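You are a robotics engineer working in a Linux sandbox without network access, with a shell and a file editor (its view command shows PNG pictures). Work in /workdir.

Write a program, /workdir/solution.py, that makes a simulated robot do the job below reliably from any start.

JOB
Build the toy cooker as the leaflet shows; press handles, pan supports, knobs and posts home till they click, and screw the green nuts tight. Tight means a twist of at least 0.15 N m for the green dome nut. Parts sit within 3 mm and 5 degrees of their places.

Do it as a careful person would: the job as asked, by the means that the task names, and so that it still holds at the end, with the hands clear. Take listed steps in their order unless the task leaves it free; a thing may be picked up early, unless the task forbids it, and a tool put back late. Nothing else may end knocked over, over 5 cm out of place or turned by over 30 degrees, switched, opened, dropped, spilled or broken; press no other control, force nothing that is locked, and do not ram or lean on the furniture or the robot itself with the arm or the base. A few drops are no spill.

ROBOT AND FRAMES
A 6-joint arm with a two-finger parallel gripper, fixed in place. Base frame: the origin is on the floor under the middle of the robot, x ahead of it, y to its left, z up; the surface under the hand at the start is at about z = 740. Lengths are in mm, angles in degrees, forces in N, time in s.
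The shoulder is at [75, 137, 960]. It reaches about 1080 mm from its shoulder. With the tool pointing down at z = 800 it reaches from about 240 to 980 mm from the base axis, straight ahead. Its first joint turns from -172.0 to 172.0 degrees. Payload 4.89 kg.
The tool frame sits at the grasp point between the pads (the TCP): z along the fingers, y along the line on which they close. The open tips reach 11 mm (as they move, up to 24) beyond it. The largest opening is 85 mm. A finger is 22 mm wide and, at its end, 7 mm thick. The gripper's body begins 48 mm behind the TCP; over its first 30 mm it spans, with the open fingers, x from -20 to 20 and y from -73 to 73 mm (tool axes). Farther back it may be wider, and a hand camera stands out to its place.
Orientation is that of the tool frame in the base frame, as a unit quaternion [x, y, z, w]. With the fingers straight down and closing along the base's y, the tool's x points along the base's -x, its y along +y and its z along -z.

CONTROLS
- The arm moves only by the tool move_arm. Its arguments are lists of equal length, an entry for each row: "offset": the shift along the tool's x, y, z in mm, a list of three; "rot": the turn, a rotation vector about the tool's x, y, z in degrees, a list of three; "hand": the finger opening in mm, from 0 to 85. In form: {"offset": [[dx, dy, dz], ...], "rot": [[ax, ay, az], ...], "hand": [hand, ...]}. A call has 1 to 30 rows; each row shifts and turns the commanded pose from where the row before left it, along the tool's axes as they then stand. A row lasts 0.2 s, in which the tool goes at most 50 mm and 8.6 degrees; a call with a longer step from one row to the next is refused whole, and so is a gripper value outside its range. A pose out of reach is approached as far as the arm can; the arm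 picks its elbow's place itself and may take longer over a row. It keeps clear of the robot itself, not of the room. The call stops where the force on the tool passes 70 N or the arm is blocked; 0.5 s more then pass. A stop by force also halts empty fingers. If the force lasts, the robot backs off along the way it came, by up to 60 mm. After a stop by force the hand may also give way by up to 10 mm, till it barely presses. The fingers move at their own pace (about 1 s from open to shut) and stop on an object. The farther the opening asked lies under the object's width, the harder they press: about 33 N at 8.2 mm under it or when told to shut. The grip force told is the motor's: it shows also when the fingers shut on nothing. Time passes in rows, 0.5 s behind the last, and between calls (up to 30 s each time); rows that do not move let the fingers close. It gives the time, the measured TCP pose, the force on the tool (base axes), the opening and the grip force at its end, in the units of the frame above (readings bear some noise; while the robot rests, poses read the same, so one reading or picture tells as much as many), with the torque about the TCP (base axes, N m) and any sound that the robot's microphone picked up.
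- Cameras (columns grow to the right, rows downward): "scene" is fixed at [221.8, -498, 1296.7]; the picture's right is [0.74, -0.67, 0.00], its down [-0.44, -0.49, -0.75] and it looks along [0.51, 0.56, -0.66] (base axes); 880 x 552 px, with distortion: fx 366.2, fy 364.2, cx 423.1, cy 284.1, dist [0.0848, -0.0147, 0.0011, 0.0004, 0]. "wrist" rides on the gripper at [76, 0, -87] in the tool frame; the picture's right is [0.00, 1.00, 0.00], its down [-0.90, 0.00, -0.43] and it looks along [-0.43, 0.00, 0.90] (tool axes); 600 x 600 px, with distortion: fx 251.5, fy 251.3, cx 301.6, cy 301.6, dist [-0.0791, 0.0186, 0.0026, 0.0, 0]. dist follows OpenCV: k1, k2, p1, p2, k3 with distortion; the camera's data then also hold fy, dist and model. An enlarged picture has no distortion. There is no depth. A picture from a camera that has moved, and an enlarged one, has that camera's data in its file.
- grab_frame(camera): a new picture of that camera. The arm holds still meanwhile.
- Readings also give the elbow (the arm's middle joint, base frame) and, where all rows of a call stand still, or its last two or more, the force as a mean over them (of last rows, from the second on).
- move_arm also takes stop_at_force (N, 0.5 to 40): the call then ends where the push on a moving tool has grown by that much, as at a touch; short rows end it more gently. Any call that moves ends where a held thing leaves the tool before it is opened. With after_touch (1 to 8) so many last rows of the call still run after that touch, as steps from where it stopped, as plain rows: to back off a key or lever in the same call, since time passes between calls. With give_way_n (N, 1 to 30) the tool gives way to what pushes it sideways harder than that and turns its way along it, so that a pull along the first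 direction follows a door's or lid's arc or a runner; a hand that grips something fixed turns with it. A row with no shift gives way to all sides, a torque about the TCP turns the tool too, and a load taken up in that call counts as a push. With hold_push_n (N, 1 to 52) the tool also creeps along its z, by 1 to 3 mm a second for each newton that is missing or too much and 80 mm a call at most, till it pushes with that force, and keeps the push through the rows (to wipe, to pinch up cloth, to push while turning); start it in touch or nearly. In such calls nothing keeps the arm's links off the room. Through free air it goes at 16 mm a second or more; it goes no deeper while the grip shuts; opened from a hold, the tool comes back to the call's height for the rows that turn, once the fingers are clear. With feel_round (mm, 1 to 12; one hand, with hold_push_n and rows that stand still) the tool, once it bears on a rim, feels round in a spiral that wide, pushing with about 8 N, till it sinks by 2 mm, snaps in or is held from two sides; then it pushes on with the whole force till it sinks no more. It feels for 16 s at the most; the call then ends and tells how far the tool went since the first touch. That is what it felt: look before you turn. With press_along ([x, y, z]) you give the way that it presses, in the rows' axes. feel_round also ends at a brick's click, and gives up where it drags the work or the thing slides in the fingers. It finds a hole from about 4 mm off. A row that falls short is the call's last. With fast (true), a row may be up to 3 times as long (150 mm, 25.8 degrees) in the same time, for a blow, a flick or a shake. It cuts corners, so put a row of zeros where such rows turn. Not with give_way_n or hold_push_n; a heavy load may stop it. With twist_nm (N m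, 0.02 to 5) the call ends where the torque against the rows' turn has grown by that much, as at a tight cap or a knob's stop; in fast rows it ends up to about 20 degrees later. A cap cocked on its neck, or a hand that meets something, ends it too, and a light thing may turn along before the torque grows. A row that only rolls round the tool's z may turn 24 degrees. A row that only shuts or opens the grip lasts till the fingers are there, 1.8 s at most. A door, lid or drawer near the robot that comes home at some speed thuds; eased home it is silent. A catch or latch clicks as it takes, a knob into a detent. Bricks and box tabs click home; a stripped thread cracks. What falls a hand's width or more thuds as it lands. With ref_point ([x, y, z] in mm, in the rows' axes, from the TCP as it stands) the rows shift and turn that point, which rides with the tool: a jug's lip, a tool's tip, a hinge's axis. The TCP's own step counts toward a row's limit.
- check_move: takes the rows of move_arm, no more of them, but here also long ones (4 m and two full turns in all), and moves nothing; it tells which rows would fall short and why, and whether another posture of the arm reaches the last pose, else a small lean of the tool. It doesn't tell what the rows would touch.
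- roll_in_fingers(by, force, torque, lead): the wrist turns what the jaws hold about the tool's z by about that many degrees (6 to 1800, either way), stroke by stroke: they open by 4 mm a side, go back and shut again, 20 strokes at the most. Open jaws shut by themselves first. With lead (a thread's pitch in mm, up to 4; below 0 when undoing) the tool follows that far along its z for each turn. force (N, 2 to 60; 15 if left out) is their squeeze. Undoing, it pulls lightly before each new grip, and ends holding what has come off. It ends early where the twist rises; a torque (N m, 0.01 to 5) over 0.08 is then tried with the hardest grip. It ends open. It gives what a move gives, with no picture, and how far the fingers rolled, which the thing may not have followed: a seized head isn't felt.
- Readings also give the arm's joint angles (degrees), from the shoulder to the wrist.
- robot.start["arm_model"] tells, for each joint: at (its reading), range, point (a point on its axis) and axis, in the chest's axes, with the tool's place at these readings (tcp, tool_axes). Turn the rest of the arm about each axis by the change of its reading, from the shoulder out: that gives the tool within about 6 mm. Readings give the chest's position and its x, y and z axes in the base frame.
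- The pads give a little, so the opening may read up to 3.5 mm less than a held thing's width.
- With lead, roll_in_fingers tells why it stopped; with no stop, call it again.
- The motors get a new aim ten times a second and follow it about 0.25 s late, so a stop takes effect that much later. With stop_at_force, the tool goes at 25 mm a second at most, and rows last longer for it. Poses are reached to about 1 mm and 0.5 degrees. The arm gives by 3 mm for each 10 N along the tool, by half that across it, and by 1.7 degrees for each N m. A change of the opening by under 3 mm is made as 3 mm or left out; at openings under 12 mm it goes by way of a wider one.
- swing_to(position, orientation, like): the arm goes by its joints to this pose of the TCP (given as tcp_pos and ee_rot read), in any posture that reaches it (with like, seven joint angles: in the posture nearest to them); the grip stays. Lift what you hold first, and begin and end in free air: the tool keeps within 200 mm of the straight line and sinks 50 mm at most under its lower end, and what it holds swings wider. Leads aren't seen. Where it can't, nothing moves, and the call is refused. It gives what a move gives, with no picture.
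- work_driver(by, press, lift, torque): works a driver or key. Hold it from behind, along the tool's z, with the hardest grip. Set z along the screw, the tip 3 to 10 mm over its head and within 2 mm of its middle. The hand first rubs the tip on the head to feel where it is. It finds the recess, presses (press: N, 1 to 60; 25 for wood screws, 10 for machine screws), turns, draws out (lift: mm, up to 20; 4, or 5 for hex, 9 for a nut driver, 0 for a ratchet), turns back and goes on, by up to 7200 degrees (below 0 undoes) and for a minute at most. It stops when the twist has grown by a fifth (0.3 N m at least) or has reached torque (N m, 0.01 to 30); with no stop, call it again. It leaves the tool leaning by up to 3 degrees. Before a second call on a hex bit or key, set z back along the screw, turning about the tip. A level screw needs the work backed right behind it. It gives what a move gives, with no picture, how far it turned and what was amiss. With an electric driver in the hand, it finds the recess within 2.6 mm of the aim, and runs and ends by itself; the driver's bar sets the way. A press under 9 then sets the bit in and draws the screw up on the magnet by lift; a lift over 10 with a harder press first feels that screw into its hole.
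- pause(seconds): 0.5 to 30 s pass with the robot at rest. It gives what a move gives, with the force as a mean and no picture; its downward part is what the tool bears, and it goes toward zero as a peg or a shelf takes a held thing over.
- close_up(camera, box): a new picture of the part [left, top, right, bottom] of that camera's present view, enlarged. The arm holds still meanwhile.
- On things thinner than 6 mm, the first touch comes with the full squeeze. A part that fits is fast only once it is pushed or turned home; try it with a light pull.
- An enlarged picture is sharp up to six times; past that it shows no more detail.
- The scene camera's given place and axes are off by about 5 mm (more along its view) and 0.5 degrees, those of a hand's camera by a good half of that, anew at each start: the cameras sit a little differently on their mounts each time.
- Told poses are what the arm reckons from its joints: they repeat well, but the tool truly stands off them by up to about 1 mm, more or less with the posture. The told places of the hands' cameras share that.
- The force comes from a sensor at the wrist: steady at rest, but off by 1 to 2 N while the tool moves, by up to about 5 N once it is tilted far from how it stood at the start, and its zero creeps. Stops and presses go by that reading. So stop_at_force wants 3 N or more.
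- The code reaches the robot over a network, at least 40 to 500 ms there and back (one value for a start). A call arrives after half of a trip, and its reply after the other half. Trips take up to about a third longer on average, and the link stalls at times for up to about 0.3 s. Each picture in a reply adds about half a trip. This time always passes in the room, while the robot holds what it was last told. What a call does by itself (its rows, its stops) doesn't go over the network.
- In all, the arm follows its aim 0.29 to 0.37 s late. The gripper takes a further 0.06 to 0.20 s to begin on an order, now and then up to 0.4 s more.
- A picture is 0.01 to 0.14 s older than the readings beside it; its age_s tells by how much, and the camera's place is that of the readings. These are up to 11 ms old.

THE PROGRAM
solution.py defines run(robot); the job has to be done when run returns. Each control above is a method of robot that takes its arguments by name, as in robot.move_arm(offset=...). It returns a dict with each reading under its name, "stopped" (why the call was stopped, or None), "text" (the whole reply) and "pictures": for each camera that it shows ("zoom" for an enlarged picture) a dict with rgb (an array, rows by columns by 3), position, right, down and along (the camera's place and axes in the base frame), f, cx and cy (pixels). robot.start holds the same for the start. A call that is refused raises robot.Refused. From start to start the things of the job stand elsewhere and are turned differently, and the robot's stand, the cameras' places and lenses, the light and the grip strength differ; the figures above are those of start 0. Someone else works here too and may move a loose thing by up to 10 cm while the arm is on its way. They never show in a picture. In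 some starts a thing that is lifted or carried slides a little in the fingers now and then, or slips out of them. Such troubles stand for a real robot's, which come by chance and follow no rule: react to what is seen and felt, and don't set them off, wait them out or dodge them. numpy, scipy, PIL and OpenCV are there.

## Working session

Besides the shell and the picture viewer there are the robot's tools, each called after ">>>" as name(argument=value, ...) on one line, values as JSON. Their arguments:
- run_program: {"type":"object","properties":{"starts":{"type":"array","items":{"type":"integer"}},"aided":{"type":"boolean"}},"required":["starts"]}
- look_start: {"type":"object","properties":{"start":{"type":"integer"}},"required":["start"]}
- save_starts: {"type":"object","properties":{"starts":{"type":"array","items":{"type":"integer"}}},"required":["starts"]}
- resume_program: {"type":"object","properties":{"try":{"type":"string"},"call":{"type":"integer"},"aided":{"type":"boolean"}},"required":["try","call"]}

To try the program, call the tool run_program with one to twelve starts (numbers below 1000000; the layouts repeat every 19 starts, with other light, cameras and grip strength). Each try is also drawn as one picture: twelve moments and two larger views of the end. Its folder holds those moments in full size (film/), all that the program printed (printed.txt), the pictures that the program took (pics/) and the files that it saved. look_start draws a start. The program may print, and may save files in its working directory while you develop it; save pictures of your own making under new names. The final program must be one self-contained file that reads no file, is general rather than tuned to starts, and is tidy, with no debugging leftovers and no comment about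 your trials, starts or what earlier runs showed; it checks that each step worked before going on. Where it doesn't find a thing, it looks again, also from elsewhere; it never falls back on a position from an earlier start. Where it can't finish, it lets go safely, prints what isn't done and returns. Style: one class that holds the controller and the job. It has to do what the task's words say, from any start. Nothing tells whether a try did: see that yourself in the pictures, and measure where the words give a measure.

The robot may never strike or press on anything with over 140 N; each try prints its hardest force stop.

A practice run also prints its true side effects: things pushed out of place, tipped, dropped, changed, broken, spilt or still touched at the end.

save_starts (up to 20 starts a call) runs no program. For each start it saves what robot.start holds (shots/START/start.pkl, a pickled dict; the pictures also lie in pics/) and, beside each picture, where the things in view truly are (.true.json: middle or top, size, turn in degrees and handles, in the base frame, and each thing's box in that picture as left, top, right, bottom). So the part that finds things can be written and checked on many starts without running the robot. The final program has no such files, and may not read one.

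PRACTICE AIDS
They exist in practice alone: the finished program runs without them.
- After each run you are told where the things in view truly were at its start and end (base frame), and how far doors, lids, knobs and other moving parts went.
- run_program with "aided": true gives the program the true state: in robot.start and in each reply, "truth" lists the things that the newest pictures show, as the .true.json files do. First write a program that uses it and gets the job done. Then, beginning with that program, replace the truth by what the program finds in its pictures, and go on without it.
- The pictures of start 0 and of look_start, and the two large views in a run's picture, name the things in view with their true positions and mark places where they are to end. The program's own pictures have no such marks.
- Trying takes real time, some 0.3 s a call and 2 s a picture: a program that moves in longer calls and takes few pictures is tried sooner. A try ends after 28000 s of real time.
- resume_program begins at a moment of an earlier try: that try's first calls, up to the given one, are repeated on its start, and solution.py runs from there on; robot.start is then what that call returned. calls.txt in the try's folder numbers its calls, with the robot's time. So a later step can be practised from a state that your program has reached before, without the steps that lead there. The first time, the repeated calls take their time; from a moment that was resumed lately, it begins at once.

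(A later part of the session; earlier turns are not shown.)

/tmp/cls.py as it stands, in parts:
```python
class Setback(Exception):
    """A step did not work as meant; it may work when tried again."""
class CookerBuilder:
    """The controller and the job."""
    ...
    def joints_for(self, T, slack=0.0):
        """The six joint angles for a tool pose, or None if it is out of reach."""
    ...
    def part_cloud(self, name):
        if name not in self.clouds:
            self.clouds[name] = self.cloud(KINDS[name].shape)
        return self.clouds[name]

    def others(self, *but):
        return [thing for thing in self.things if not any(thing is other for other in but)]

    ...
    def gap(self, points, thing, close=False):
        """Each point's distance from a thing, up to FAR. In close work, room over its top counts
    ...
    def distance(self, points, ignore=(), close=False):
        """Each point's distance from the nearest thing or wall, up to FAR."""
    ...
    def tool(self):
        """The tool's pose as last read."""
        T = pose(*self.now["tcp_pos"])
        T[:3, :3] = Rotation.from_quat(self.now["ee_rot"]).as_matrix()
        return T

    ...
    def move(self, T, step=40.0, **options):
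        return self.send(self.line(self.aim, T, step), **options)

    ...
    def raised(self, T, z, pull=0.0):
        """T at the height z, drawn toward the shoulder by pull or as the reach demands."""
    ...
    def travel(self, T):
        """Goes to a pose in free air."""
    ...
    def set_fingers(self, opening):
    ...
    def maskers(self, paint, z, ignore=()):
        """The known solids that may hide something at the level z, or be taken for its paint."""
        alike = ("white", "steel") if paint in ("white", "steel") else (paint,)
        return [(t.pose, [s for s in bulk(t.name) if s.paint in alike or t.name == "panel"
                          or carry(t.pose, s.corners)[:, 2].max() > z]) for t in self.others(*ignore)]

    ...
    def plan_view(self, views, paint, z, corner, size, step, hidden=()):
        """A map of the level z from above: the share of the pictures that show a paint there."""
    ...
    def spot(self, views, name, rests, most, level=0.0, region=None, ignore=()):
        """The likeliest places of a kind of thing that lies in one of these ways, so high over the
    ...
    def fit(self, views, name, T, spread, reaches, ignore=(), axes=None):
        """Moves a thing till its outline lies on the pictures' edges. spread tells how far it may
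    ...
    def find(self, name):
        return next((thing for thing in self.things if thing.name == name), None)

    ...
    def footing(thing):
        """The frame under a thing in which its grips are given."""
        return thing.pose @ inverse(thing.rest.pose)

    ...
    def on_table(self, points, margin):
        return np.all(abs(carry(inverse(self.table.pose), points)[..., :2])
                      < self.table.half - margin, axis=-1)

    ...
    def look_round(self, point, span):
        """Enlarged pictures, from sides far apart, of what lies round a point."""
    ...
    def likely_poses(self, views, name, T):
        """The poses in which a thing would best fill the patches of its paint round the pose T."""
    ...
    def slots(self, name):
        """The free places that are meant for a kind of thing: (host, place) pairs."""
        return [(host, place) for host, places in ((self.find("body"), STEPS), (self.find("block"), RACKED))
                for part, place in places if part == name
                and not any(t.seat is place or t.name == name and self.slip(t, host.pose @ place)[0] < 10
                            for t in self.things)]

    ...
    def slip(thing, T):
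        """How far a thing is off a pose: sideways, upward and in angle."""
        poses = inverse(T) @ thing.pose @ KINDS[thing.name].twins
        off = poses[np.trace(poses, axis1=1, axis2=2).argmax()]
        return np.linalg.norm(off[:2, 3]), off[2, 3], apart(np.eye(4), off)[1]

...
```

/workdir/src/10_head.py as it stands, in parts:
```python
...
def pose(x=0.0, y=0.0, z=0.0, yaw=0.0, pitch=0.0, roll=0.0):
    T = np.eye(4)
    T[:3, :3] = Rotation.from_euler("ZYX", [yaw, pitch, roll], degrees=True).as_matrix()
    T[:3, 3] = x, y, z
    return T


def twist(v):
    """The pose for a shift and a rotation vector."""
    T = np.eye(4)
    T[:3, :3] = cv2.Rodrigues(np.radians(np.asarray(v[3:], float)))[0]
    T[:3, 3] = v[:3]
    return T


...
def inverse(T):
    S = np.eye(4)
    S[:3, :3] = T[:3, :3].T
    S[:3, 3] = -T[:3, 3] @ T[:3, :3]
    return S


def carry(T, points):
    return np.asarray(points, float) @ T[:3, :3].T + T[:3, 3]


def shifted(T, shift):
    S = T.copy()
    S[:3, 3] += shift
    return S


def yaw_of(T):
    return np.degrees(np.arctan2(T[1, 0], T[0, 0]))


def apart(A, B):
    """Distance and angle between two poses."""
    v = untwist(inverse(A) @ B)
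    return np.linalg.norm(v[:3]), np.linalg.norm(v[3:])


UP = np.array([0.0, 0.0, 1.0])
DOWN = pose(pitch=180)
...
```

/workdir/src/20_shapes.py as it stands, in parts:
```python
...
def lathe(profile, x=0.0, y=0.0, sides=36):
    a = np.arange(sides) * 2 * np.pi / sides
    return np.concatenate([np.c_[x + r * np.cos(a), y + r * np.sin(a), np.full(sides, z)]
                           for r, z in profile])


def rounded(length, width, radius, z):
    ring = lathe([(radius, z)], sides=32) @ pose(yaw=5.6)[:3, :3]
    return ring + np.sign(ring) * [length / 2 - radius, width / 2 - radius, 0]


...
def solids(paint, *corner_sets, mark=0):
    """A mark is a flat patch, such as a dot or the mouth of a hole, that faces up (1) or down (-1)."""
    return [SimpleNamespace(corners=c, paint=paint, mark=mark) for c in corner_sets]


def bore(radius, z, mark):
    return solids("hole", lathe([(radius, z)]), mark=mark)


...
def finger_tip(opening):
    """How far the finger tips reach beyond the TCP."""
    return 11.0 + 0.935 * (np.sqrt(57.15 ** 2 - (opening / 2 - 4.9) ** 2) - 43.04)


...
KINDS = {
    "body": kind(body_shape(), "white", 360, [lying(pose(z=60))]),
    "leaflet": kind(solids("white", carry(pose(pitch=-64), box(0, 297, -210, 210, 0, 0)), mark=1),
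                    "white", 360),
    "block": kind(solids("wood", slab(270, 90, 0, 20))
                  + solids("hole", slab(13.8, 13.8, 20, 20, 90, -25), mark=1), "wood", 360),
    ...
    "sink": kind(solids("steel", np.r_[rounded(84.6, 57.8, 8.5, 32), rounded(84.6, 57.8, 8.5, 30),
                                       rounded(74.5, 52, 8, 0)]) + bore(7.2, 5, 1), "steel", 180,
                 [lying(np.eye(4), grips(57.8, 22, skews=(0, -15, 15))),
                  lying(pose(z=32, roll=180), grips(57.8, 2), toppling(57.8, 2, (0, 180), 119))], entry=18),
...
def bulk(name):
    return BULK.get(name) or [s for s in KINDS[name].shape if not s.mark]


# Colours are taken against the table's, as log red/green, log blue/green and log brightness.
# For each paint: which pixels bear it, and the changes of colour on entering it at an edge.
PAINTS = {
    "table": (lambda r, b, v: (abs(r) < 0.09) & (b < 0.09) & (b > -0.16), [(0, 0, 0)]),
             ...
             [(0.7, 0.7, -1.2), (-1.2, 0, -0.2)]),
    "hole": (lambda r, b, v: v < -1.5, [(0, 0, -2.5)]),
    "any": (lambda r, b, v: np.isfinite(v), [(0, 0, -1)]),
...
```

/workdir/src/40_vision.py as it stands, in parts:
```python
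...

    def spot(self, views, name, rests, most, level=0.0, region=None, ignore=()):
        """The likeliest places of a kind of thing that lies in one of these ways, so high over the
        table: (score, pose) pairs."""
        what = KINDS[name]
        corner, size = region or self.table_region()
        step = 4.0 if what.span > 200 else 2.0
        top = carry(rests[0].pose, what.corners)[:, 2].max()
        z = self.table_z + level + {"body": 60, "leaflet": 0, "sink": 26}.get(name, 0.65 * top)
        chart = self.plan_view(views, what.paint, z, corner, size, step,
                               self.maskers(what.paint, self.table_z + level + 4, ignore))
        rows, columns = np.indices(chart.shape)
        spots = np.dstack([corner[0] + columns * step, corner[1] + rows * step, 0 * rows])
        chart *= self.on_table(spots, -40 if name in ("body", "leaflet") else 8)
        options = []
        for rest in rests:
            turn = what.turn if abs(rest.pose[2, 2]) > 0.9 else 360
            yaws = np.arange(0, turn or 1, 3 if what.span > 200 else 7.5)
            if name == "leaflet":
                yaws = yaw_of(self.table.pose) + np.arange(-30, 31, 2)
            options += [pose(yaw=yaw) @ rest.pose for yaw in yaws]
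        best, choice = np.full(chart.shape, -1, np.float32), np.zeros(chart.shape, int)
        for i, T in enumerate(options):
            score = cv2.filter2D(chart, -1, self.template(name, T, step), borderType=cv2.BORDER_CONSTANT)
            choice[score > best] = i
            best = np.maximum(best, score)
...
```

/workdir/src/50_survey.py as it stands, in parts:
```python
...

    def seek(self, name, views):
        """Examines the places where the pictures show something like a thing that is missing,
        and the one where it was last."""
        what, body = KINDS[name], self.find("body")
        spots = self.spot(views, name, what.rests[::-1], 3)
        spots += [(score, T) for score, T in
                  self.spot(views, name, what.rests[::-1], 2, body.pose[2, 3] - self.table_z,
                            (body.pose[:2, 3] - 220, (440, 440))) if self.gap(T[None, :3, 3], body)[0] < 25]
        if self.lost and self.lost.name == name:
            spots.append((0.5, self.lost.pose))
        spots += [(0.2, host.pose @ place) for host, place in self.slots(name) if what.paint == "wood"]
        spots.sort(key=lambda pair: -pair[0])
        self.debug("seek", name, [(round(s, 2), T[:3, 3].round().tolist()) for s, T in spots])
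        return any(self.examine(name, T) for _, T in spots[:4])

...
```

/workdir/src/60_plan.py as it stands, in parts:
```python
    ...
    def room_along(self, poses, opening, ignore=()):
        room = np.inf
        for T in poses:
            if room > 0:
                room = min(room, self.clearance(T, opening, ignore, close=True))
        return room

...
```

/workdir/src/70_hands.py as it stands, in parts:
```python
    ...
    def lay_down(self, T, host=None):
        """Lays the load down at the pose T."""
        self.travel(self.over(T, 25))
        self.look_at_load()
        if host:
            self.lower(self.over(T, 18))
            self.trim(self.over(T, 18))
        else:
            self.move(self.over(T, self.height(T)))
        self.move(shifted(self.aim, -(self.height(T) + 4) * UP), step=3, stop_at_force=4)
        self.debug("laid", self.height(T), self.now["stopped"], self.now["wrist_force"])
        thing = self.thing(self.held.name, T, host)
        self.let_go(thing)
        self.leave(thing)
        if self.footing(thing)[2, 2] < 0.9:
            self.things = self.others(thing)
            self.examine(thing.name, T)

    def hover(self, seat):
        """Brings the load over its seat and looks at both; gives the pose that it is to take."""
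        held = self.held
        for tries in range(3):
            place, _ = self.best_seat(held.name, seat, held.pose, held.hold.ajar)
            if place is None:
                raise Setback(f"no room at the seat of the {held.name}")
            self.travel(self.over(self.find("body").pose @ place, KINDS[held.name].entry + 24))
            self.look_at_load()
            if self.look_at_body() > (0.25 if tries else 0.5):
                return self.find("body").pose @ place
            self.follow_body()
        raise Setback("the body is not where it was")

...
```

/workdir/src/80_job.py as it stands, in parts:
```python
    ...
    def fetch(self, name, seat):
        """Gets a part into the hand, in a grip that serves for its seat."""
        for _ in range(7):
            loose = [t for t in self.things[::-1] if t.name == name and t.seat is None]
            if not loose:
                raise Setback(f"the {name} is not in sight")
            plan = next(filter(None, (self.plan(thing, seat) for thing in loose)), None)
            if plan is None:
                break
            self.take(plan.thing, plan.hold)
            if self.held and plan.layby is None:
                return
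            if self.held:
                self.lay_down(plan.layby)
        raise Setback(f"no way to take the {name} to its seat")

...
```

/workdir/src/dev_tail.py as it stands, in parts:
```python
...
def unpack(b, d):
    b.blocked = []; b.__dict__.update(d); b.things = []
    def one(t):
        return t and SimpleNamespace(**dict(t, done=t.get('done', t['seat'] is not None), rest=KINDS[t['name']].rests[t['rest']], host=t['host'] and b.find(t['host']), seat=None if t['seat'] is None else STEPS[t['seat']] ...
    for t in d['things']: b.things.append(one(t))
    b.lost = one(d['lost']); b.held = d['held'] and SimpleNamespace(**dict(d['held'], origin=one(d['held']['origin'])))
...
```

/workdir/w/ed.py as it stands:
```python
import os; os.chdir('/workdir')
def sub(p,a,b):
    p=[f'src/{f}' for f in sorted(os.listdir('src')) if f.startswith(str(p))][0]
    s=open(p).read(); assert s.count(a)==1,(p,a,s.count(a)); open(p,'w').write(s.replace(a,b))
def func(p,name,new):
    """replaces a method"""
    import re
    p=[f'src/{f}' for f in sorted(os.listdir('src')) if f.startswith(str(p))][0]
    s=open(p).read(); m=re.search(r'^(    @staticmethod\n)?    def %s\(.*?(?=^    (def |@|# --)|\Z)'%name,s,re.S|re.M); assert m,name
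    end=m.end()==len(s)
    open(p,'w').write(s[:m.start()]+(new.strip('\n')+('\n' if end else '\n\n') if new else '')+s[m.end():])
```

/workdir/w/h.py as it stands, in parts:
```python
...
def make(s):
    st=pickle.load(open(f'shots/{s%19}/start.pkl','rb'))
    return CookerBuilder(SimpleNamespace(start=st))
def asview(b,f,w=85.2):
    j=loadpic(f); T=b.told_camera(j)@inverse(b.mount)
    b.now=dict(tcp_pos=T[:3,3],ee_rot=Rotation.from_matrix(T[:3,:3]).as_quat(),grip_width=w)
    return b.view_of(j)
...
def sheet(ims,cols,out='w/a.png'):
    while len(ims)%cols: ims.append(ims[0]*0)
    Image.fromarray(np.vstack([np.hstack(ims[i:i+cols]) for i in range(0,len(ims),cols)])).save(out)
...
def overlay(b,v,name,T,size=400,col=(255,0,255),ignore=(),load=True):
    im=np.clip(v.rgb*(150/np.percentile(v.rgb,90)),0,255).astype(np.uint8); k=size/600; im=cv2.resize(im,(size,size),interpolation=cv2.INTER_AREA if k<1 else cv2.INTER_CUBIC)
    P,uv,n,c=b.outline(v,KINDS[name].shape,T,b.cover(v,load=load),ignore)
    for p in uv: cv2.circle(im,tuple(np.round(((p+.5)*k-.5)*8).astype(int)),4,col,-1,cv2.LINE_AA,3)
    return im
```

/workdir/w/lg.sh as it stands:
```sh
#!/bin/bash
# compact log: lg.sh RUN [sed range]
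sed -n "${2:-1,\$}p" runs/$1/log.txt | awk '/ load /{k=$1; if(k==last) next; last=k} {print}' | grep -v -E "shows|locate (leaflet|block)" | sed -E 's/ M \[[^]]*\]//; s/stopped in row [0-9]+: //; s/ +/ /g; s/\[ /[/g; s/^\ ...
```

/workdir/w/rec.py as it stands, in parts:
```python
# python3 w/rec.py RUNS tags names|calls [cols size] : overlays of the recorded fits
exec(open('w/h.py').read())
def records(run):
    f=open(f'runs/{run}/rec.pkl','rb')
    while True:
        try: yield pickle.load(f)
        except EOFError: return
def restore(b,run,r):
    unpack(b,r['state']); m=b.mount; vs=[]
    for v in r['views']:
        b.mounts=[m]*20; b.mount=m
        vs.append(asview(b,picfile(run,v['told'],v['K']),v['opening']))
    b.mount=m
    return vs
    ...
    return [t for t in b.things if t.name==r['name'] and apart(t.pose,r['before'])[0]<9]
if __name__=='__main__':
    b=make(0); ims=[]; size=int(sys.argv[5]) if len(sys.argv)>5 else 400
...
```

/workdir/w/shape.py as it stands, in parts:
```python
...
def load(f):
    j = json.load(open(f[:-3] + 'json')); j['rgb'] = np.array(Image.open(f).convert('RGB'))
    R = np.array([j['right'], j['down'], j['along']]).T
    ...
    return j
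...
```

```bash
cd /workdir; mkdir -p w/src_v2 && cp src/*.py w/src_v2/ && python3 - <<'E'
exec(open('/workdir/w/ed.py').read())
sub(20,'''rounded(74.5, 52, 8, 0)]) + bore(7.2, 5, 1), "steel", 180,''','''rounded(74.5, 52, 8, 0)])
                 + solids("steel", rounded(84.6, 57.8, 8.5, 32), mark=1) + bore(7.2, 5, 1), "steel", 180,''')
sub(20,'''    "hole": (lambda''','''    "busy": (lambda r, b, v: ndimage.morphological_gradient(v, len(v) // 100 + 1) > 0.16, [(0, 0, 0)]),
    "hole": (lambda''')
sub(20,'''# For each paint: which pixels bear it, and the changes of colour on entering it at an edge.''',
'''# For each paint: which pixels bear it, and the changes of colour on entering it at an edge.
# Steel that lies on the white body shows only as a busy patch.''')
sub(40,'''        chart = self.plan_view(views, what.paint, z, corner, size, step,
                               self.maskers(what.paint, self.table_z + level + 4, ignore))''',
'''        paint = "busy" if what.paint == "steel" and level > 40 else what.paint
        chart = self.plan_view(views, paint, z, corner, size, step,
                               self.maskers(paint, self.table_z + level + 4, ignore))''')
func(50,'examine','''
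    def spot_anywhere(self, views, name, rests, most, region=None):
        """The likeliest places of a thing on the table, on the body and on the rack."""
        spots = self.spot(views, name, rests, most, region=region)
        for host in (self.find("body"), self.find("block")):
            level = carry(host.pose, bulk(host.name)[0].corners)[:, 2].max() - self.table_z
            found = self.spot(views, name, rests, most, level, region or (host.pose[:2, 3] - 220, (440, 440)))
            spots += [(score, T) for score, T in found if self.gap(T[None, :3, 3], host)[0] < KINDS[name].span]
        return spots

    def recognise(self, views, name, T):
        """The best fit of a thing near the pose T. It is tried in its likely poses and, as long as
        none fits well, jolted out of the best ones."""
        what, rng = KINDS[name], np.random.default_rng(0)
        region = carry(T, what.middle)[:2] - what.span, (2 * what.span, 2 * what.span)
        starts = [T] + self.likely_poses(views, name, T)
        starts += [S for rest in what.rests for _, S in self.spot_anywhere(views, name, [rest], 1, region)]
        starts += [host.pose @ place for host, place in self.slots(name) if apart(host.pose @ place, T)[0] < 80]
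        fits = []
        while starts:
            fits.append(self.fit(views, name, starts.pop(), [5, 5, 5, 12, 12, 12], (6, 3, 1.5)))
            fits.sort(key=lambda fit: -fit.worth)
            if not starts and len(fits) < 60 and 0.2 < fits[0].share < 0.85:
                jolt = twist(rng.normal(0, [5, 5, 5, 12, 12, 12]))
                starts.append(rng.choice(fits[:4]).pose @ pose(*what.middle) @ jolt @ pose(*-what.middle))
        self.debug("examine", name, len(fits), [(round(f.share, 2), f.worth, round(float(f.pose[2, 2]), 2)) for f in fits[:4]])
        return self.fit(views, name, fits[0].pose, [2, 2, 2, 4, 4, 4], (2, 1))

    def examine(self, name, T):
        """Looks closely for a thing near the pose T, however it lies, and notes it if it is there."""
        what = KINDS[name]
        views = self.look_round(carry(T, what.middle), what.span)
        best = self.recognise(views, name, T)
        self.record("examine", views, name, T, best.pose)
        if best.share < 0.35:
            return False
        thing = self.thing(name, best.pose)
        base = self.footing(thing)
        for z in (self.table_z, self.find("body").pose[2, 3]):
            if base[2, 2] > 0.99 and abs(base[2, 3] - z) < 3:
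                thing.pose = pose(*base[:2, 3], z, yaw_of(base)) @ thing.rest.pose
        cloud = carry(thing.pose, self.part_cloud(name))
        for host in (self.find("body"), self.find("block")):
            if cloud[:, 2].min() > self.table_z + 3 and self.gap(cloud, host).min() < 15:
                thing.host = host
        for host, place in self.slots(name):
            aside, height, angle = self.slip(thing, host.pose @ place)
            if host.name == "body" and aside < 2 + what.span / 50 and angle < 5 and height < (7 if name == "nut" else 3):
                thing.host, thing.seat = host, place
        thing.examined = True
        self.debug("found", name, thing.pose[:3, 3], "rest", [r is thing.rest for r in what.rests].index(True), "tilt", np.degrees(np.arccos(min(base[2, 2], 1))).round(1), "z", round(base[2, 3] - self.table_z, 1), "share", round(best.share, 2), thing.host and thing.host.name, thing.seat is not None)
        self.things.append(thing)
        return True
''')
E
cat > w/t_ex.py <<'E'
# python3 w/t_ex.py run:call,call ... | run:name : recognise() again on recorded examinations, with overlays
__name__='x'; exec(open('w/rec.py').read()); __name__='__main__'
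import multiprocessing as mp
cv2.setNumThreads(1); CookerBuilder.debug=lambda s,*a: None
def job(a):
    run,r=a; b=make(0); vs=restore(b,run,r); n=r['name']; t0=time.time()
    if not len(vs): return '',[]
    f=b.recognise(vs,n,r['before']); o=b.fit(vs,n,r['after'],[1,1,1,2,2,2],(2,1))
    t=b.thing(n,f.pose); base=b.footing(t)
    ims=[overlay(b,v,n,f.pose,SIZE) for v in vs[:NV]]
    for im in ims: cv2.putText(im,f"{run[4:]} {r['call']} {f.share:.2f}",(4,16),0,.5,(0,255,255),1)
    return f"{run} {r['call']} {n}: old {o.share:.2f}/{o.worth} new {f.share:.2f}/{f.worth}/{f.points} moved {apart(f.pose,o.pose)[0]:.0f} rest {[x is t.rest for x in KINDS[n].rests].index(True)} tilt {np.degrees(np.arccos(min(base[2,2],1))):.0f} z {base[2,3]-b.table_z:.0f} {time.time()-t0:.0f}s",ims
import os
SIZE=int(os.environ.get('S',300)); NV=int(os.environ.get('NV',1)); jobs=[]
for a in sys.argv[1:]:
    pat,sel=a.split(':')
    for run in sorted(glob.glob(f'runs/{pat}')):
        run=run[5:]
        jobs+=[(run,r) for r in records(run) if r['tag']=='examine' and len(r['views'])>1 and (sel=='all' or str(r['call']) in sel.split(',') or r['name'].split()[-1] in sel.split(','))]
ims=[]
for s,im in mp.Pool(2).imap(job,jobs):
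    print(s,flush=True); ims+=im
sheet(ims[:(1500//SIZE)**2],1500//SIZE)
E
time python3 w/t_ex.py '025*:sink' '017*:sink'
```

```text
025_start79 64 sink: old 0.50/508 new 0.86/1427/1859 moved 21 rest 0 tilt 27 z 51 8s
025_start81 59 sink: old 0.15/-1434 new 0.40/10/806 moved 96 rest 0 tilt 27 z 42 9s
025_start81 310 sink: old 0.11/-1704 new 0.10/-1843/2373 moved 6 rest 0 tilt 8 z 62 1s
025_start81 346 sink: old 0.09/-1882 new 0.08/-1909/2337 moved 0 rest 0 tilt 9 z 60 1s
025_start81 403 sink: old 0.09/-1754 new 0.10/-1695/2135 moved 1 rest 0 tilt 2 z 57 1s
025_start81 459 sink: old 0.08/-1803 new 0.08/-1814/2166 moved 3 rest 0 tilt 1 z 57 1s
025_start81 562 sink: old 0.09/-1861 new 0.10/-1868/2384 moved 2 rest 0 tilt 3 z 61 1s
025_start81 598 sink: old 0.12/-1616 new 0.12/-1671/2319 moved 2 rest 0 tilt 7 z 61 1s
025_start82 63 sink: old 0.76/898 new 0.59/683/1587 moved 1 rest 0 tilt 1 z 40 2s
025_start83 64 sink: old 0.47/193 new 0.66/1122/2350 moved 43 rest 0 tilt 26 z 10 18s
025_start85 64 sink: old 0.85/1700 new 0.85/1702/2376 moved 0 rest 0 tilt 0 z -1 3s
025_start88 62 sink: old 0.68/965 new 0.78/1127/1565 moved 1 rest 0 tilt 5 z 39 2s
017_start10 55 sink: old 0.80/1563 new 0.83/1700/2386 moved 0 rest 0 tilt 1 z -1 18s
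017_start3 57 sink: old 0.64/1064 new 0.63/796/2394 moved 0 rest 0 tilt 0 z -1 3s
017_start5 56 sink: old 0.47/95 new 0.49/178/1096 moved 2 rest 1 tilt 14 z 4 12s
017_start6 56 sink: old 0.47/170 new 0.69/598/1538 moved 9 rest 0 tilt 13 z 45 12s
017_start7 57 sink: old 0.80/1519 new 0.80/1519/2429 moved 0 rest 0 tilt 23 z 9 20s
017_start9 57 sink: old 0.89/1905 new 0.89/1907/2381 moved 0 rest 0 tilt 0 z -1 3s
real	1m9.301s
user	1m58.688s
sys	0m0.692s
```

View /workdir/w/a.png

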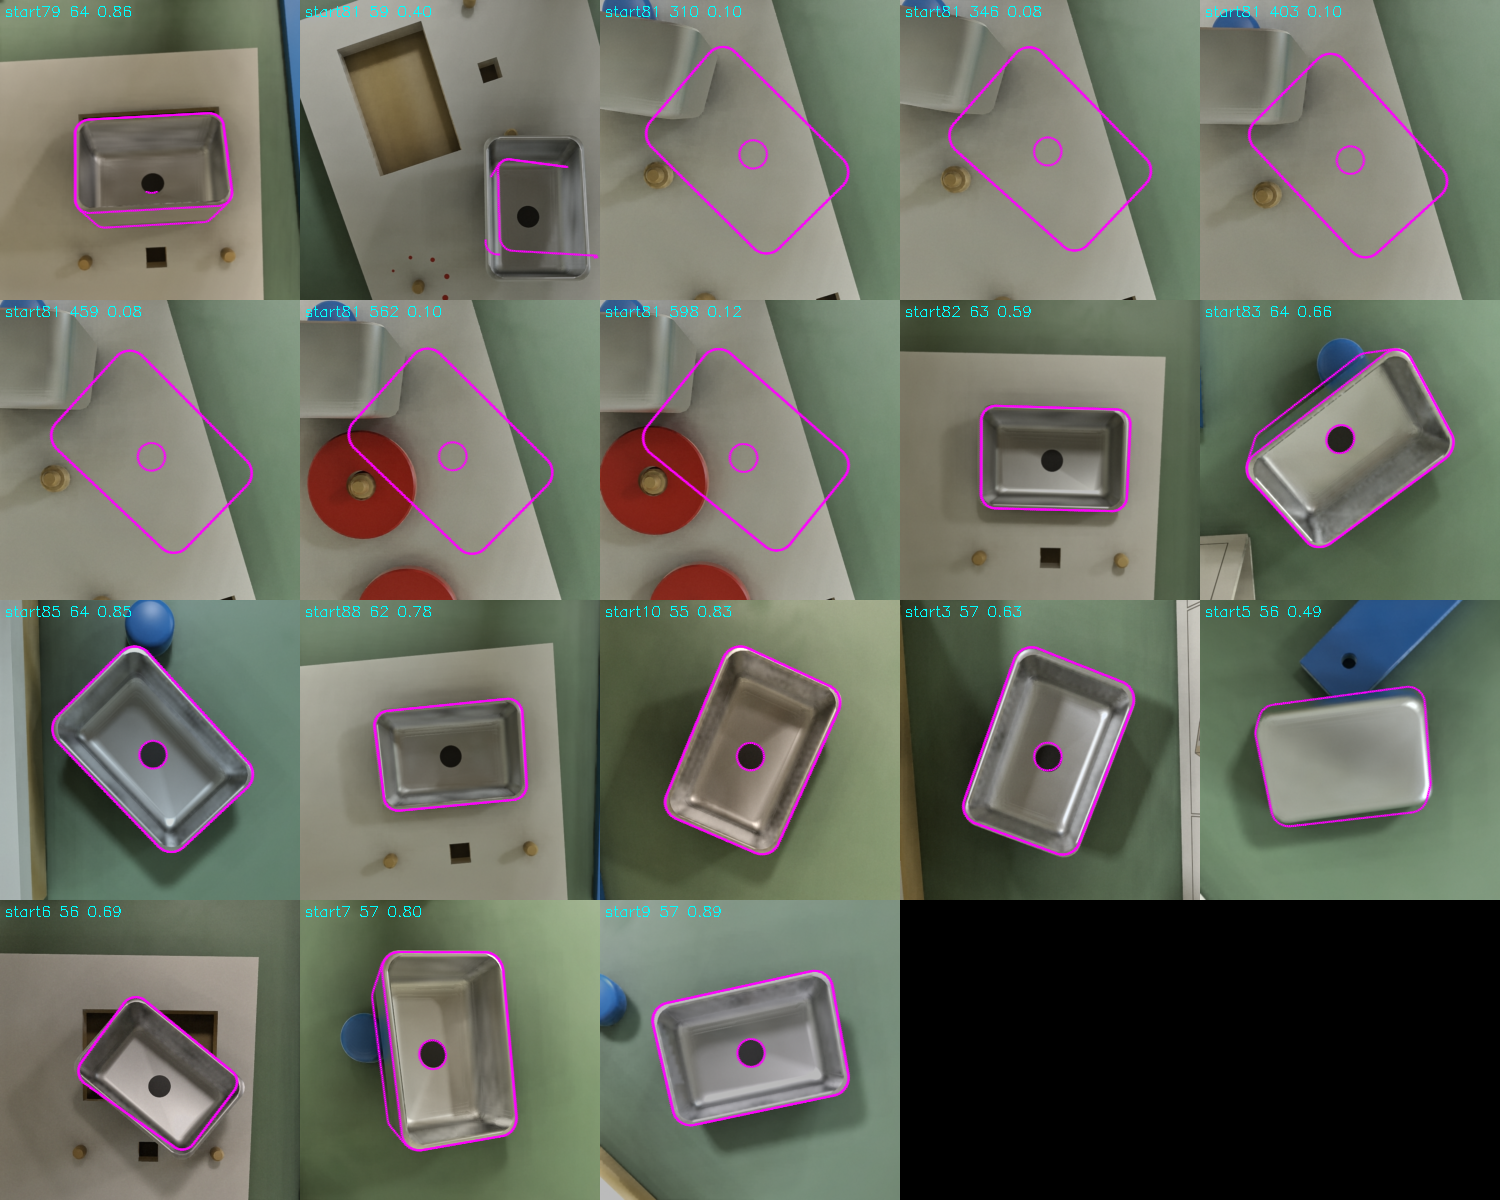

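```bash
cd /workdir; python3 - <<'E'
exec(open('/workdir/w/ed.py').read())
func(50,'seek','''
    def seek(self, name, views):
        """Examines the places where the pictures show something like a thing that is missing,
        and the one where it was last."""
        what = KINDS[name]
        spots = self.spot_anywhere(views, name, what.rests[::-1], 3)
        if self.lost and self.lost.name == name:
            spots.append((0.4, self.lost.pose))
        spots += [(0.3, host.pose @ place) for host, place in self.slots(name) if what.paint == "wood"]
        spots = [(score, T) for score, T in spots if self.joints_for(self.raised(T @ inverse(T), 0)) is None or True]
        spots.sort(key=lambda pair: -pair[0])
        self.debug("seek", name, [(round(s, 2), T[:3, 3].round().tolist()) for s, T in spots])
        return any(self.examine(name, T) for _, T in spots[:4])
'''.replace('''        spots = [(score, T) for score, T in spots if self.joints_for(self.raised(T @ inverse(T), 0)) is None or True]\n''',''))
E
cat > w/t_seek.py <<'E'
# python3 w/t_seek.py run:name ... : the spots of the first search after each loss of that thing
__name__='x'; exec(open('w/rec.py').read()); __name__='__main__'
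import re,os
b=make(0); CookerBuilder.debug=lambda s,*a: None
for a in sys.argv[1:]:
  pat,sel=a.split(':')
  for run in sorted(glob.glob(f'runs/{pat}')):
    L=open(run+'/log.txt').read().split('\n'); armed=None
    for i,l in enumerate(L):
        m=re.match(r'\[(\d+) \d+\] DROPPED (?:carry|late) (.*?) \[',l)
        if m: armed=m.group(2)
        m=re.match(r'\[(\d+) \d+\] seek (.*?) \[',l)
        if m and m.group(2)==armed and (sel=='all' or armed.split()[-1] in sel.split(',')):
            n=int(m.group(1)); name=armed; armed=None
            st=max(int(f.split('_')[-1][:-4]) for f in glob.glob(run+'/state_*.pkl') if int(f.split('_')[-1][:-4])<n)
            unpack(b,pickle.load(open(f'{run}/state_{st}.pkl','rb'))); mt=b.mount
            fs=sorted((f for f in glob.glob(run+'/pics/*wrist.png')),key=lambda f:int(os.path.basename(f).split('_')[0]))
            at=b.robot; vs=[]
            calls=[int(x.split()[1]) for x in open(run+'/replies.txt') if x.startswith('-- ') and ('grab_frame' in x or 'close_up' in x)]
            allp=sorted((f for f in glob.glob(run+'/pics/*.png') if 'scene' not in f and not os.path.basename(f).startswith('000')),key=lambda f:int(os.path.basename(f).split('_')[0]))
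            k=sum(c<=n for c in calls); assert len(allp)==len(calls),(len(allp),len(calls))
            for f in allp[k-6:k]: b.mounts=[mt]*20; vs.append(asview(b,f))
            sp=sorted(b.spot_anywhere(vs,name,KINDS[name].rests[::-1],3),key=lambda p:-p[0])
            found=next((x for x in L[i:] if f'found {name}' in x),'')
            fp=re.search(r'\[([-\d. ]+)\] rest',found); fp=fp and np.array(fp.group(1).split(),float)
            print(run[5:],n,name,[(round(s,2),T[:3,3].round().astype(int).tolist()) for s,T in sp[:4]],'| was',fp is not None and fp.round().astype(int).tolist(),flush=True)
E
time python3 w/t_seek.py '025*:sink,spout,nut,post,ring'
```

```text
025_start79 54 sink [(0.51, [1132, -658, 772]), (0.51, [691, 18, 800]), (0.49, [1148, 544, 772]), (0.45, [669, -236, 832])] | was [688, 38, 773]
025_start79 146 spout [(0.73, [538, 354, 751]), (0.66, [1162, 528, 751]), (0.65, [1112, 576, 751]), (0.48, [727, -12, 811])] | was [538, 353, 751]
025_start79 378 ring [(0.59, [733, -143, 800]), (0.5, [709, -89, 828]), (0.43, [723, -191, 828])] | was [740, -152, 800]
025_start79 536 post [(0.58, [698, -217, 811]), (0.53, [776, -211, 811]), (0.43, [624, -215, 811]), (0.42, [699, -319, 760])] | was False
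025_start81 51 sink [(0.5, [528, -185, 833]), (0.48, [1084, -594, 741]), (0.47, [682, -1, 833]), (0.43, [1074, 608, 773])] | was False
025_start81 141 spout [(0.65, [552, -65, 811]), (0.65, [568, -119, 811]), (0.59, [506, -37, 811]), (0.52, [598, -156, 751])] | was [599, -158, 751]
025_start81 485 ring [(0.61, [684, 402, 741]), (0.27, [668, 344, 769]), (0.21, [640, 360, 769])] | was [690, 412, 741]
025_start81 543 ring [(0.62, [756, 15, 800]), (0.25, [728, -1, 828]), (0.19, [772, 43, 828])] | was [766, 19, 801]
025_start82 53 sink [(0.61, [748, 20, 832]), (0.53, [564, 112, 832]), (0.52, [500, -124, 832]), (0.36, [1038, -542, 740])] | was [564, 141, 780]
025_start82 311 ring [(0.49, [612, 12, 800]), (0.23, [584, 28, 828]), (0.19, [586, -8, 828])] | was [609, 21, 800]
025_start82 347 ring [(0.5, [626, 230, 768]), (0.36, [598, 246, 768]), (0.35, [608, 184, 828]), (0.31, [648, 254, 768])] | was [633, 231, 746]
025_start82 804 nut [(0.87, [474, 42, 753]), (0.85, [488, 62, 753]), (0.44, [498, 40, 753])] | was [485, 48, 764]
025_start83 52 sink [(0.73, [714, 158, 773]), (0.54, [663, -236, 833]), (0.43, [797, -332, 833]), (0.43, [543, -324, 833])] | was [728, 169, 782]
025_start83 335 ring [(0.58, [553, -46, 801]), (0.36, [565, -102, 829]), (0.34, [579, -26, 829])] | was [566, -53, 801]
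025_start83 563 post [(0.55, [543, -440, 761]), (0.46, [537, -326, 801]), (0.44, [655, -272, 811]), (0.44, [643, -186, 812])] | was False
025_start85 52 sink [(0.85, [782, 254, 773]), (0.61, [723, 126, 801]), (0.55, [1178, 662, 773]), (0.55, [701, -118, 833])] | was [781, 256, 741]
025_start85 292 ring [(0.49, [763, 159, 828]), (0.36, [769, 191, 828]), (0.32, [741, 129, 828]), (0.25, [798, 224, 769])] | was [771, 172, 812]
025_start85 905 post [(0.7, [677, -134, 801]), (0.66, [755, -132, 812]), (0.62, [642, -178, 751]), (0.62, [582, -222, 741])] | was [648, -180, 774]
025_start88 52 sink [(0.53, [653, -235, 832]), (0.45, [645, 13, 800]), (0.43, [541, -103, 800]), (0.38, [1044, -650, 772])] | was [642, 36, 779]
025_start88 86 spout [(0.78, [880, -312, 751]), (0.57, [810, -95, 811]), (0.55, [786, -53, 811]), (0.5, [828, -298, 751])] | was [882, -312, 751]
025_start88 232 ring [(0.39, [554, 250, 740]), (0.3, [548, 218, 768]), (0.21, [588, 250, 768])] | was [564, 239, 740]
025_start88 530 post [(0.87, [760, -87, 811]), (0.84, [742, -13, 811]), (0.76, [630, -235, 812])] | was [760, -88, 810]
025_start88 674 nut [(0.74, [624, -263, 760]), (0.27, [626, -287, 773]), (0.24, [646, -273, 773])] | was False
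real	0m41.841s
user	0m40.010s
sys	0m1.862s
```

```bash
cd /workdir; python3 - <<'E'
exec(open('/workdir/w/ed.py').read())
sub(40,'''most, level=0.0, region=None, ignore=()):
        """The likeliest places of a kind of thing that lies in one of these ways, so high over the
        table: (score, pose) pairs."""
        what = KINDS[name]
''','''most, region=None, ignore=(), host=None):
        """The likeliest places of a kind of thing that lies in one of these ways, on the table or
        on a host: (score, pose) pairs."""
        what = KINDS[name]
        deck = bulk(host.name)[0].corners if host else None
        level = carry(host.pose, deck)[:, 2].max() - self.table_z if host else 0.0
''')
sub(40,'''        paint = "busy" if what.paint == "steel" and level > 40 else what.paint
''','''        paint = "busy" if what.paint == "steel" and host is self.find("body") else what.paint
''')
sub(40,'''        chart *= self.on_table(spots, -40 if name in ("body", "leaflet") else 8)
''','''        chart *= self.on_table(spots, -40 if name in ("body", "leaflet") else 8)
        if host:
            border = -8 if paint in ("busy", "wood") else 25
            chart *= np.all(abs(carry(inverse(host.pose), spots)[..., :2]) < deck.max(0)[:2] + border, axis=-1)
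''')
func(50,'spot_anywhere','''
    def spot_anywhere(self, views, name, rests, most, region=None):
        """The likeliest places within reach of a thing on the table, on the body and on the rack."""
        spots = self.spot(views, name, rests, most + 2, region)
        spots = [(score, T) for score, T in spots if apart(T, pose(*self.shoulder))[0] < 1080][:most]
        for host in (self.find("body"), self.find("block")):
            spots += self.spot(views, name, rests, most, region or (host.pose[:2, 3] - 220, (440, 440)), host=host)
        return spots
''')
E
grep -n "self.spot(" src/[4-8]*; python3 w/t_seek.py '025*:sink,spout,nut,post' '017*:sink,spout' 2>&1 | tail -22
```

```text
src/50_survey.py:100:        spots = self.spot(views, name, [fixture.rest], 2, region=region,
src/50_survey.py:129:            spots = self.spot(views, name, rests, KINDS[name].count + 2)
src/50_survey.py:160:            spots = self.spot([view], "body", [body.rest], 1, region=(body.pose[:2, 3] - 240, (480, 480)),
src/50_survey.py:286:        spots = self.spot(views, name, rests, most + 2, region)
src/50_survey.py:289:            spots += self.spot(views, name, rests, most, region or (host.pose[:2, 3] - 220, (440, 440)), host=host)
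025_start79 54 sink [(0.51, [691, 18, 800]), (0.3, [715, 62, 832]), (0.3, [787, -142, 832])] | was [688, 38, 773]
025_start79 146 spout [(0.73, [538, 354, 751]), (0.48, [727, -12, 811]), (0.46, [739, 52, 811]), (0.45, [671, -2, 811])] | was [538, 353, 751]
025_start79 536 post [] | was False
025_start81 51 sink [(0.47, [682, -1, 833]), (0.43, [582, -79, 801]), (0.35, [788, -47, 833])] | was False
025_start81 141 spout [(0.65, [568, -119, 811]), (0.65, [552, -65, 811]), (0.55, [596, -55, 811]), (0.52, [598, -156, 751])] | was [599, -158, 751]
025_start82 53 sink [(0.53, [564, 112, 832]), (0.46, [548, 160, 832]), (0.29, [1056, 286, 772]), (0.25, [1058, -262, 772])] | was [564, 141, 780]
025_start82 804 nut [(0.87, [474, 42, 753]), (0.85, [488, 62, 753]), (0.44, [498, 40, 753]), (0.28, [479, 44, 800])] | was [485, 48, 764]
025_start83 52 sink [(0.73, [714, 158, 773]), (0.55, [663, -236, 833]), (0.27, [990, 450, 741]), (0.24, [462, -776, 773])] | was [728, 169, 782]
025_start83 563 post [(0.44, [655, -272, 811]), (0.44, [643, -188, 812]), (0.29, [715, -224, 812])] | was False
025_start85 52 sink [(0.85, [782, 254, 773]), (0.61, [723, 126, 801]), (0.36, [825, -52, 801]), (0.32, [829, 148, 801])] | was [781, 256, 741]
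025_start85 905 post [(0.62, [642, -178, 751]), (0.62, [582, -222, 741]), (0.2, [648, -256, 752])] | was [648, -180, 774]
025_start88 52 sink [(0.5, [637, 49, 800]), (0.37, [1058, 288, 772]), (0.35, [677, 17, 832]), (0.32, [1060, -250, 772])] | was [642, 36, 779]
025_start88 86 spout [(0.78, [880, -312, 751]), (0.5, [828, -298, 751]), (0.5, [838, -256, 751]), (0.44, [630, -19, 811])] | was [882, -312, 751]
025_start88 530 post [(0.87, [760, -87, 811]), (0.84, [742, -13, 811]), (0.18, [676, -49, 812])] | was [760, -88, 810]
025_start88 674 nut [(0.74, [624, -263, 760]), (0.27, [626, -287, 773]), (0.24, [646, -273, 773])] | was False
```

```bash
cd /workdir; python3 - <<'E'
exec(open('/workdir/w/ed.py').read())
func(50,'recognise','''
    def sunk(self, name, T):
        """How deep a thing would lie in the table, the body or the rack."""
        cloud = carry(T, self.part_cloud(name))
        return -min(0, cloud[:, 2].min() - self.table_z,
                    *(self.gap(cloud, self.find(host)).min() for host in ("body", "block")))

    def recognise(self, views, name, T):
        """The best fit of a thing near the pose T. It is tried in its likely poses and, as long as
        none fits well, jolted out of the best ones."""
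        what, rng = KINDS[name], np.random.default_rng(0)
        region = carry(T, what.middle)[:2] - what.span, (2 * what.span, 2 * what.span)
        slots = [host.pose @ place for host, place in self.slots(name) if apart(host.pose @ place, T)[0] < 80]
        deepest = 6 + max([self.sunk(name, S) for S in slots], default=0)
        starts = [T] + slots + self.likely_poses(views, name, T)
        starts += [S for rest in what.rests for _, S in self.spot_anywhere(views, name, [rest], 1, region)]
        fits = []
        while starts:
            fit = self.fit(views, name, starts.pop(), [5, 5, 5, 12, 12, 12], (6, 3, 1.5))
            fit.sound = self.sunk(name, fit.pose) < deepest
            fits = sorted(fits + [fit], key=lambda fit: (fit.sound, fit.worth), reverse=True)
            if not starts and len(fits) < 60 and 0.2 < fits[0].share < 0.85:
                jolt = twist(rng.normal(0, [5, 5, 5, 12, 12, 12]))
                starts.append(rng.choice(fits[:4]).pose @ pose(*what.middle) @ jolt @ pose(*-what.middle))
        self.debug("examine", name, len(fits), [(round(f.share, 2), f.worth, round(float(f.pose[2, 2]), 2)) for f in fits[:4]])
        best = self.fit(views, name, fits[0].pose, [2, 2, 2, 4, 4, 4], (2, 1))
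        best.share *= fits[0].sound
        self.record("examine", views, name, T, best.pose)
        return best
''')
s=open('src/50_survey.py').read()
a=s.index('    def examine(self'); b=s.index('        thing = self.thing(name, best.pose)')
s=s[:a]+'''    def examine(self, name, poses):
        """Looks closely for a thing near these poses in turn, however it lies, and notes it where it
        fits best. Tells whether it was found."""
        what, best = KINDS[name], SimpleNamespace(share=0.0)
        for T in poses:
            for _ in range(2):
                middle = carry(T, what.middle)
                fit = self.recognise(self.look_round(middle, what.span), name, T)
                T = fit.pose
                if fit.share < 0.3 or np.linalg.norm(carry(T, what.middle) - middle) < 0.3 * what.span + 15:
                    break
            best = max(best, fit, key=lambda fit: fit.share)
            if best.share > 0.6:
                break
        if best.share < 0.35:
            return False
'''+s[b:]
open('src/50_survey.py','w').write(s)
sub(50,'return any(self.examine(name, T) for _, T in spots[:4])','return self.examine(name, [T for _, T in spots[:5]])')
sub(70,'self.examine(thing.name, T)','self.examine(thing.name, [T])')
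s=open('src/60_plan.py').read()
s+='''
    def stroke(self, thing):
        """Where the shut fingers can press on a thing, and the shift that then draws it into the
        open or tips it off its edge."""
        cloud, ignore = carry(thing.pose, self.cloud(KINDS[thing.name].shape, 4)), [thing, thing.host]
        tight = min(self.distance(cloud, ignore).min(), 0) - 2

        def worth(shift):
            return (min(self.distance(cloud + shift, ignore).min(), 40) + abs(shift @ self.footing(thing)[:3, 2])
                    - np.linalg.norm(cloud.mean(0) + shift - self.table.pose[:3, 3]) / 10)

        shifts = [shift for shift in lathe([(45, 0)], sides=24) if self.on_table(cloud.mean(0) + shift, 30)
                  and min(self.distance(cloud + k * shift, ignore).min() for k in (0.3, 0.6, 1)) > tight]
        tops = np.array([p for p in cloud if cloud[np.linalg.norm((cloud - p)[:, :2], axis=1) < 10, 2].max() < p[2] + 1])
        tops = tops[np.unique(tops[:, :2] // 6, axis=0, return_index=True)[1]]
        tops = sorted(tops, key=lambda p: np.linalg.norm((p - cloud.mean(0))[:2]))[:12]
        for shift, top, ahead in itertools.product(sorted(shifts, key=worth, reverse=True)[:6], tops, (0, 0.13)):
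            poses = [pose(*top + ahead * shift + finger_tip(0) * UP, yaw) @ DOWN for yaw in range(0, 360, 15)]
            rooms = [self.room_along([shifted(T, way) for way in (0 * UP, shift / 2, shift, 40 * UP)], 0, ignore)
                     for T in poses]
            if max(rooms) > 2:
                return poses[np.argmax(np.minimum(rooms, 20))], shift
        raise Setback(f"no way to get at the {thing.name}")
'''
open('src/60_plan.py','w').write(s)
sub(70,'''    def hover(self, seat):''','''    def drag(self, thing):
        """Draws a thing that no grip gets at over the table, by a light touch on its top."""
        T, shift = self.stroke(thing)
        self.set_fingers(0)
        self.travel(shifted(T, 15 * UP))
        self.move(shifted(T, -4 * UP), step=2, stop_at_force=3)
        self.debug("drag", thing.name, shift, self.tool()[2, 3] - T[2, 3], self.now["wrist_force"])
        self.move(shifted(self.aim, shift), step=3, stop_at_force=12)
        self.debug("dragged", self.tool()[:3, 3] - T[:3, 3], self.now["wrist_force"])
        self.move(shifted(self.aim, 50 * UP))
        self.things, self.opening = self.others(thing), 85.0
        self.examine(thing.name, [shifted(thing.pose, 0.7 * shift)])

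    def hover(self, seat):''')
sub(80,'''            if plan is None:
                break
''','''            if plan is None:
                self.drag(loose[0])
                continue
''')
E
grep -n -A3 "SETBACK no way" runs/025_start8[125]/log.txt | grep -E "SETBACK" | awk '{print $1,$6,$7,$8,$9}' | head -30; ls runs/025_start81/state_* | sed 's/.*_//' | sort -n | tr '\n' ' '
```

```text
runs/025_start81/log.txt:152:[152 to take the spout
runs/025_start81/log.txt:172:[166 to take the spout
runs/025_start81/log.txt:192:[180 to take the spout
runs/025_start81/log.txt:212:[197 to take the spout
runs/025_start82/log.txt:309:[512 to take the support
runs/025_start82/log.txt:320:[526 to take the support
runs/025_start82/log.txt:331:[540 to take the support
runs/025_start82/log.txt:480:[851 to take the nut
runs/025_start82/log.txt:487:[865 to take the nut
runs/025_start82/log.txt:494:[879 to take the nut
runs/025_start82/log.txt:501:[893 to take the nut
runs/025_start82/log.txt:508:[907 to take the nut
runs/025_start85/log.txt:89:[153 to take the red
runs/025_start85/log.txt:104:[167 to take the red
runs/025_start85/log.txt:137:[205 to take the red
runs/025_start85/log.txt:312:[624 to take the support
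runs/025_start85/log.txt:325:[649 to take the support
runs/025_start85/log.txt:337:[669 to take the support
runs/025_start85/log.txt:347:[683 to take the support
runs/025_start85/log.txt:358:[697 to take the support
37.pkl 59.pkl 73.pkl 87.pkl 101.pkl 103.pkl 127.pkl 152.pkl 166.pkl 180.pkl 197.pkl 199.pkl 223.pkl 255.pkl 285.pkl 321.pkl 350.pkl 375.pkl 427.pkl 436.pkl 471.pkl 517.pkl 529.pkl 562.pkl 573.pkl 638.pkl 646.pkl 679.pkl 728.pkl 776.pkl 779.pkl 830.pkl 855.pkl 897.pkl 921.pkl 946.pkl 949.pkl 989.pkl 995.pkl 1001.pkl 1007.pkl 
```

```bash
cd /workdir; cat w/resume.py src/dev_step.py; w/lg.sh 025_start82 '/===== 3 /,/===== 4/' | head -50
```

```text
# python3 w/resume.py RUN N runner.py... : builds solution.py that resumes at call N, with the state saved there or the last recorded before it
import sys,pickle,base64,zlib,subprocess,json,glob,os
run,n=sys.argv[1:3]
if os.path.exists(f'runs/{run}/state_{n}.pkl'): raw=open(f'runs/{run}/state_{n}.pkl','rb').read()
else:
    __name__='x'; exec(open('w/rec.py').read())
    r=[r for r in records(run) if r['call']<=int(n)][-1]; raw=pickle.dumps(r['state'])
lens=json.load(open(sorted(glob.glob(f'runs/{run}/pics/*_wrist.json'))[0]))
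lens={k:lens[k] for k in ('f','cx','cy','dist')}
open('w/_res.py','w').write(f'''
def resumed(robot):
    b = CookerBuilder.__new__(CookerBuilder)
    unpack(b, pickle.loads(zlib.decompress(base64.b64decode({base64.b64encode(zlib.compress(raw))!r}))))
    b.robot = Counted(robot, {n}); b.now = robot.start; b.clouds = {{}}; b.aim = b.tool()
    b.lens = dict({lens!r}, rgb=np.zeros((600, 600, 3)))
    return b
''')
subprocess.run(['w/build.sh','w/_res.py',*sys.argv[3:]])
def run(robot):
    b = resumed(robot)
    for _ in range(COUNT):
        print(b.open_steps()[0][0], b.persist(*b.open_steps()[0], tries=3))
    LOG.flush()
118 ===== 3 blue handle
121 look blue handle [0.89 1.4 0. 0. 0. -0.14] share 1.00 177 177
125 grip blue handle lean 0 skew 0 off [0.52 -0. -0.23] width 24.1 force 28.0 [-0.9, -0.1, 0.4]
128 DROPPED carry blue handle [655.61 219.64 890.14]
129 SETBACK dropped
143 locate body [0.68, 0.29] [([597.7, 53.8], -90.8, 0.79, 827), ([597.7, 53.8], -90.8, 0.69, 785), ([597.7, 53.9], 89.2, 0.4
143 seek blue handle [(0.86, [680.0, 442.0, 752.0]), (0.5, [656.0, 220.0, 890.0]), (0.48, [658.0, 452.0, 752.0]), (0.24, [678
153 examine blue handle [(0.94, 601, -0.02), (0.52, 106, 0.94), (0.48, 55, 0.98), (0.48, 64, 0.94), (0.46, 34, 0.99), (0.45, 
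153 found blue handle [681.24 442.41 752.14] rest 1 tilt 1.1 z 0.3 share 0.8 None False
155 look blue handle [-0.17 -0.15 0. 0. 0. 0.61] share 0.84 152 182
159 grip blue handle lean 0 skew -15 off [-0.46 0. 0.36] width 23.4 force 26.8 [-1.7, -0.3, 0.3]
163 load blue handle [-1.7 0.2 0.3 0. -1.2 -0. ] 0.99 134 134
165 laid -0.56 the force on the tool changed by as much as was asked; the commanded pose now lies on the row's line, as far a
171 look blue handle [0.05 -2.48 0. 0. 0. -0.47] share 0.89 154 174
175 grip blue handle lean 45 skew 0.0 off [-0.43 0. 0.26] width 23.1 force 24.9 [-1.4, 0.0, -0.5]
179 load blue handle [-0.5 -0.6 0.7 0.2 1.3 0. ] 0.36 86 146
181 laid -0.77 the force on the tool changed by as much as was asked; the commanded pose now lies on the row's line, as far a
185 look blue handle [6.07 1.64 0. -0. 0. 0.46] share 0.98 171 175
189 grip blue handle lean 0 skew 0 off [-0.48 -0. 0.77] width 23.1 force 24.9 [-1.3, -0.5, 0.4]
193 load blue handle [0. 0.2 -0.4 -0. 0.6 0. ] 0.79 119 143
194 body [0.09 0.07 -0.1 0. 0. 0.01] share 0.98
195 above off [-0.07 0.13 14.57 -0.09 0.15 0.01] F [-1.0, -0.3, 0.0] w 23.1 clicks 1 
196 down off [-0.29 0.17 10.77 -0.09 0.15 0.01] F [-0.6, -0.1, 0.3] w 23.1 clicks 1 the force on
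198 pushed off [-0.29 0.17 10.77 -0.09 0.15 0.01] F [-1.4, -0.1, 3.0] w 23.1 clicks 1 
200 felt off [0.82 0.82 6.17 -0.08 0.26 0.16] F [0.0, 0.6, 2.4] w 23.1 clicks 1 
201 SETBACK the blue handle did not go into its seat
203 load blue handle [-0.4 -0. -3.2 0. 0.8 -0. ] 0.96 136 140
204 body [0.02 -0.2 0.01 0. 0. -0. ] share 0.98
205 above off [0.14 -0.26 14.2 -0.16 -0.12 0.12] F [-0.7, -0.4, 0.5] w 23.1 clicks 1 
206 down off [0.17 -0.35 9.4 -0.16 -0.12 0.12] F [-1.0, -0.8, 0.1] w 23.1 clicks 1 the force on
208 pushed off [-0.16 0.07 9.4 -0.16 -0.12 0.12] F [-1.7, -0.7, 2.7] w 23.1 clicks 1 
210 felt off [1.41 1.65 6.9 0.15 -0.38 -0.09] F [-1.5, -0.1, 2.6] w 23.1 clicks 1 
211 SETBACK the blue handle did not go into its seat
214 load blue handle [0.7 0.1 -2.4 0. 0.6 -0. ] 0.97 134 136
216 laid 2.51 the force on the tool changed by as much as was asked; the commanded pose now lies on the row's line, as far al
232 locate body [0.69, 0.29] [([597.8, 53.9], -90.9, 0.77, 785), ([597.8, 53.8], -90.8, 0.76, 794), ([597.8, 53.9], 89.2, 0.4
235 look blue handle [-2.8 0.07 0. -0. 0. 0.62] share 0.97 172 178
239 grip blue handle lean 0 skew 0 off [0.47 0. -0.43] width 23.1 force 27.6 [-1.1, -0.4, 0.1]
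243 load blue handle [-0.7 0.2 -2.3 0. 0.8 -0. ] 0.92 130 138
244 body [0.12 -0.11 -0.12 0. 0. 0.05] share 0.99
247 above off [-0.17 -0.46 13.64 -0.1 0.31 0.02] F [-0.9, -1.1, -0.6] w 23.1 clicks 1 
248 down off [-0.02 -0.62 9.74 -0.1 0.31 0.02] F [-1.5, -0.6, 0.7] w 23.1 clicks 1 the force on
250 pushed off [-0.02 -0.62 9.74 -0.1 0.31 0.02] F [-1.5, -0.5, 2.7] w 23.1 clicks 1 
252 felt off [-1.2 -0.88 6.34 -0.04 -0.16 -0.24] F [-2.9, -0.6, 2.5] w 23.1 clicks 1 
253 SETBACK the blue handle did not go into its seat
255 load blue handle [0.6 0. -2.8 0. 0.7 0. ] 0.99 136 136
256 body [0.23 0.07 -0.02 0. 0. -0. ] share 0.98
257 above off [0.01 -0.09 14.35 0.06 0.07 0.26] F [-1.4, -0.6, -0.4] w 23.1 clicks 1 
258 down off [-0.19 0.27 9.45 0.06 0.07 0.26] F [-1.5, -0.6, 1.7] w 23.1 clicks 1 the force on
260 pushed off [-0.19 0.27 9.45 0.06 0.07 0.26] F [-1.3, -0.8, 0.4] w 23.1 clicks 1 
```

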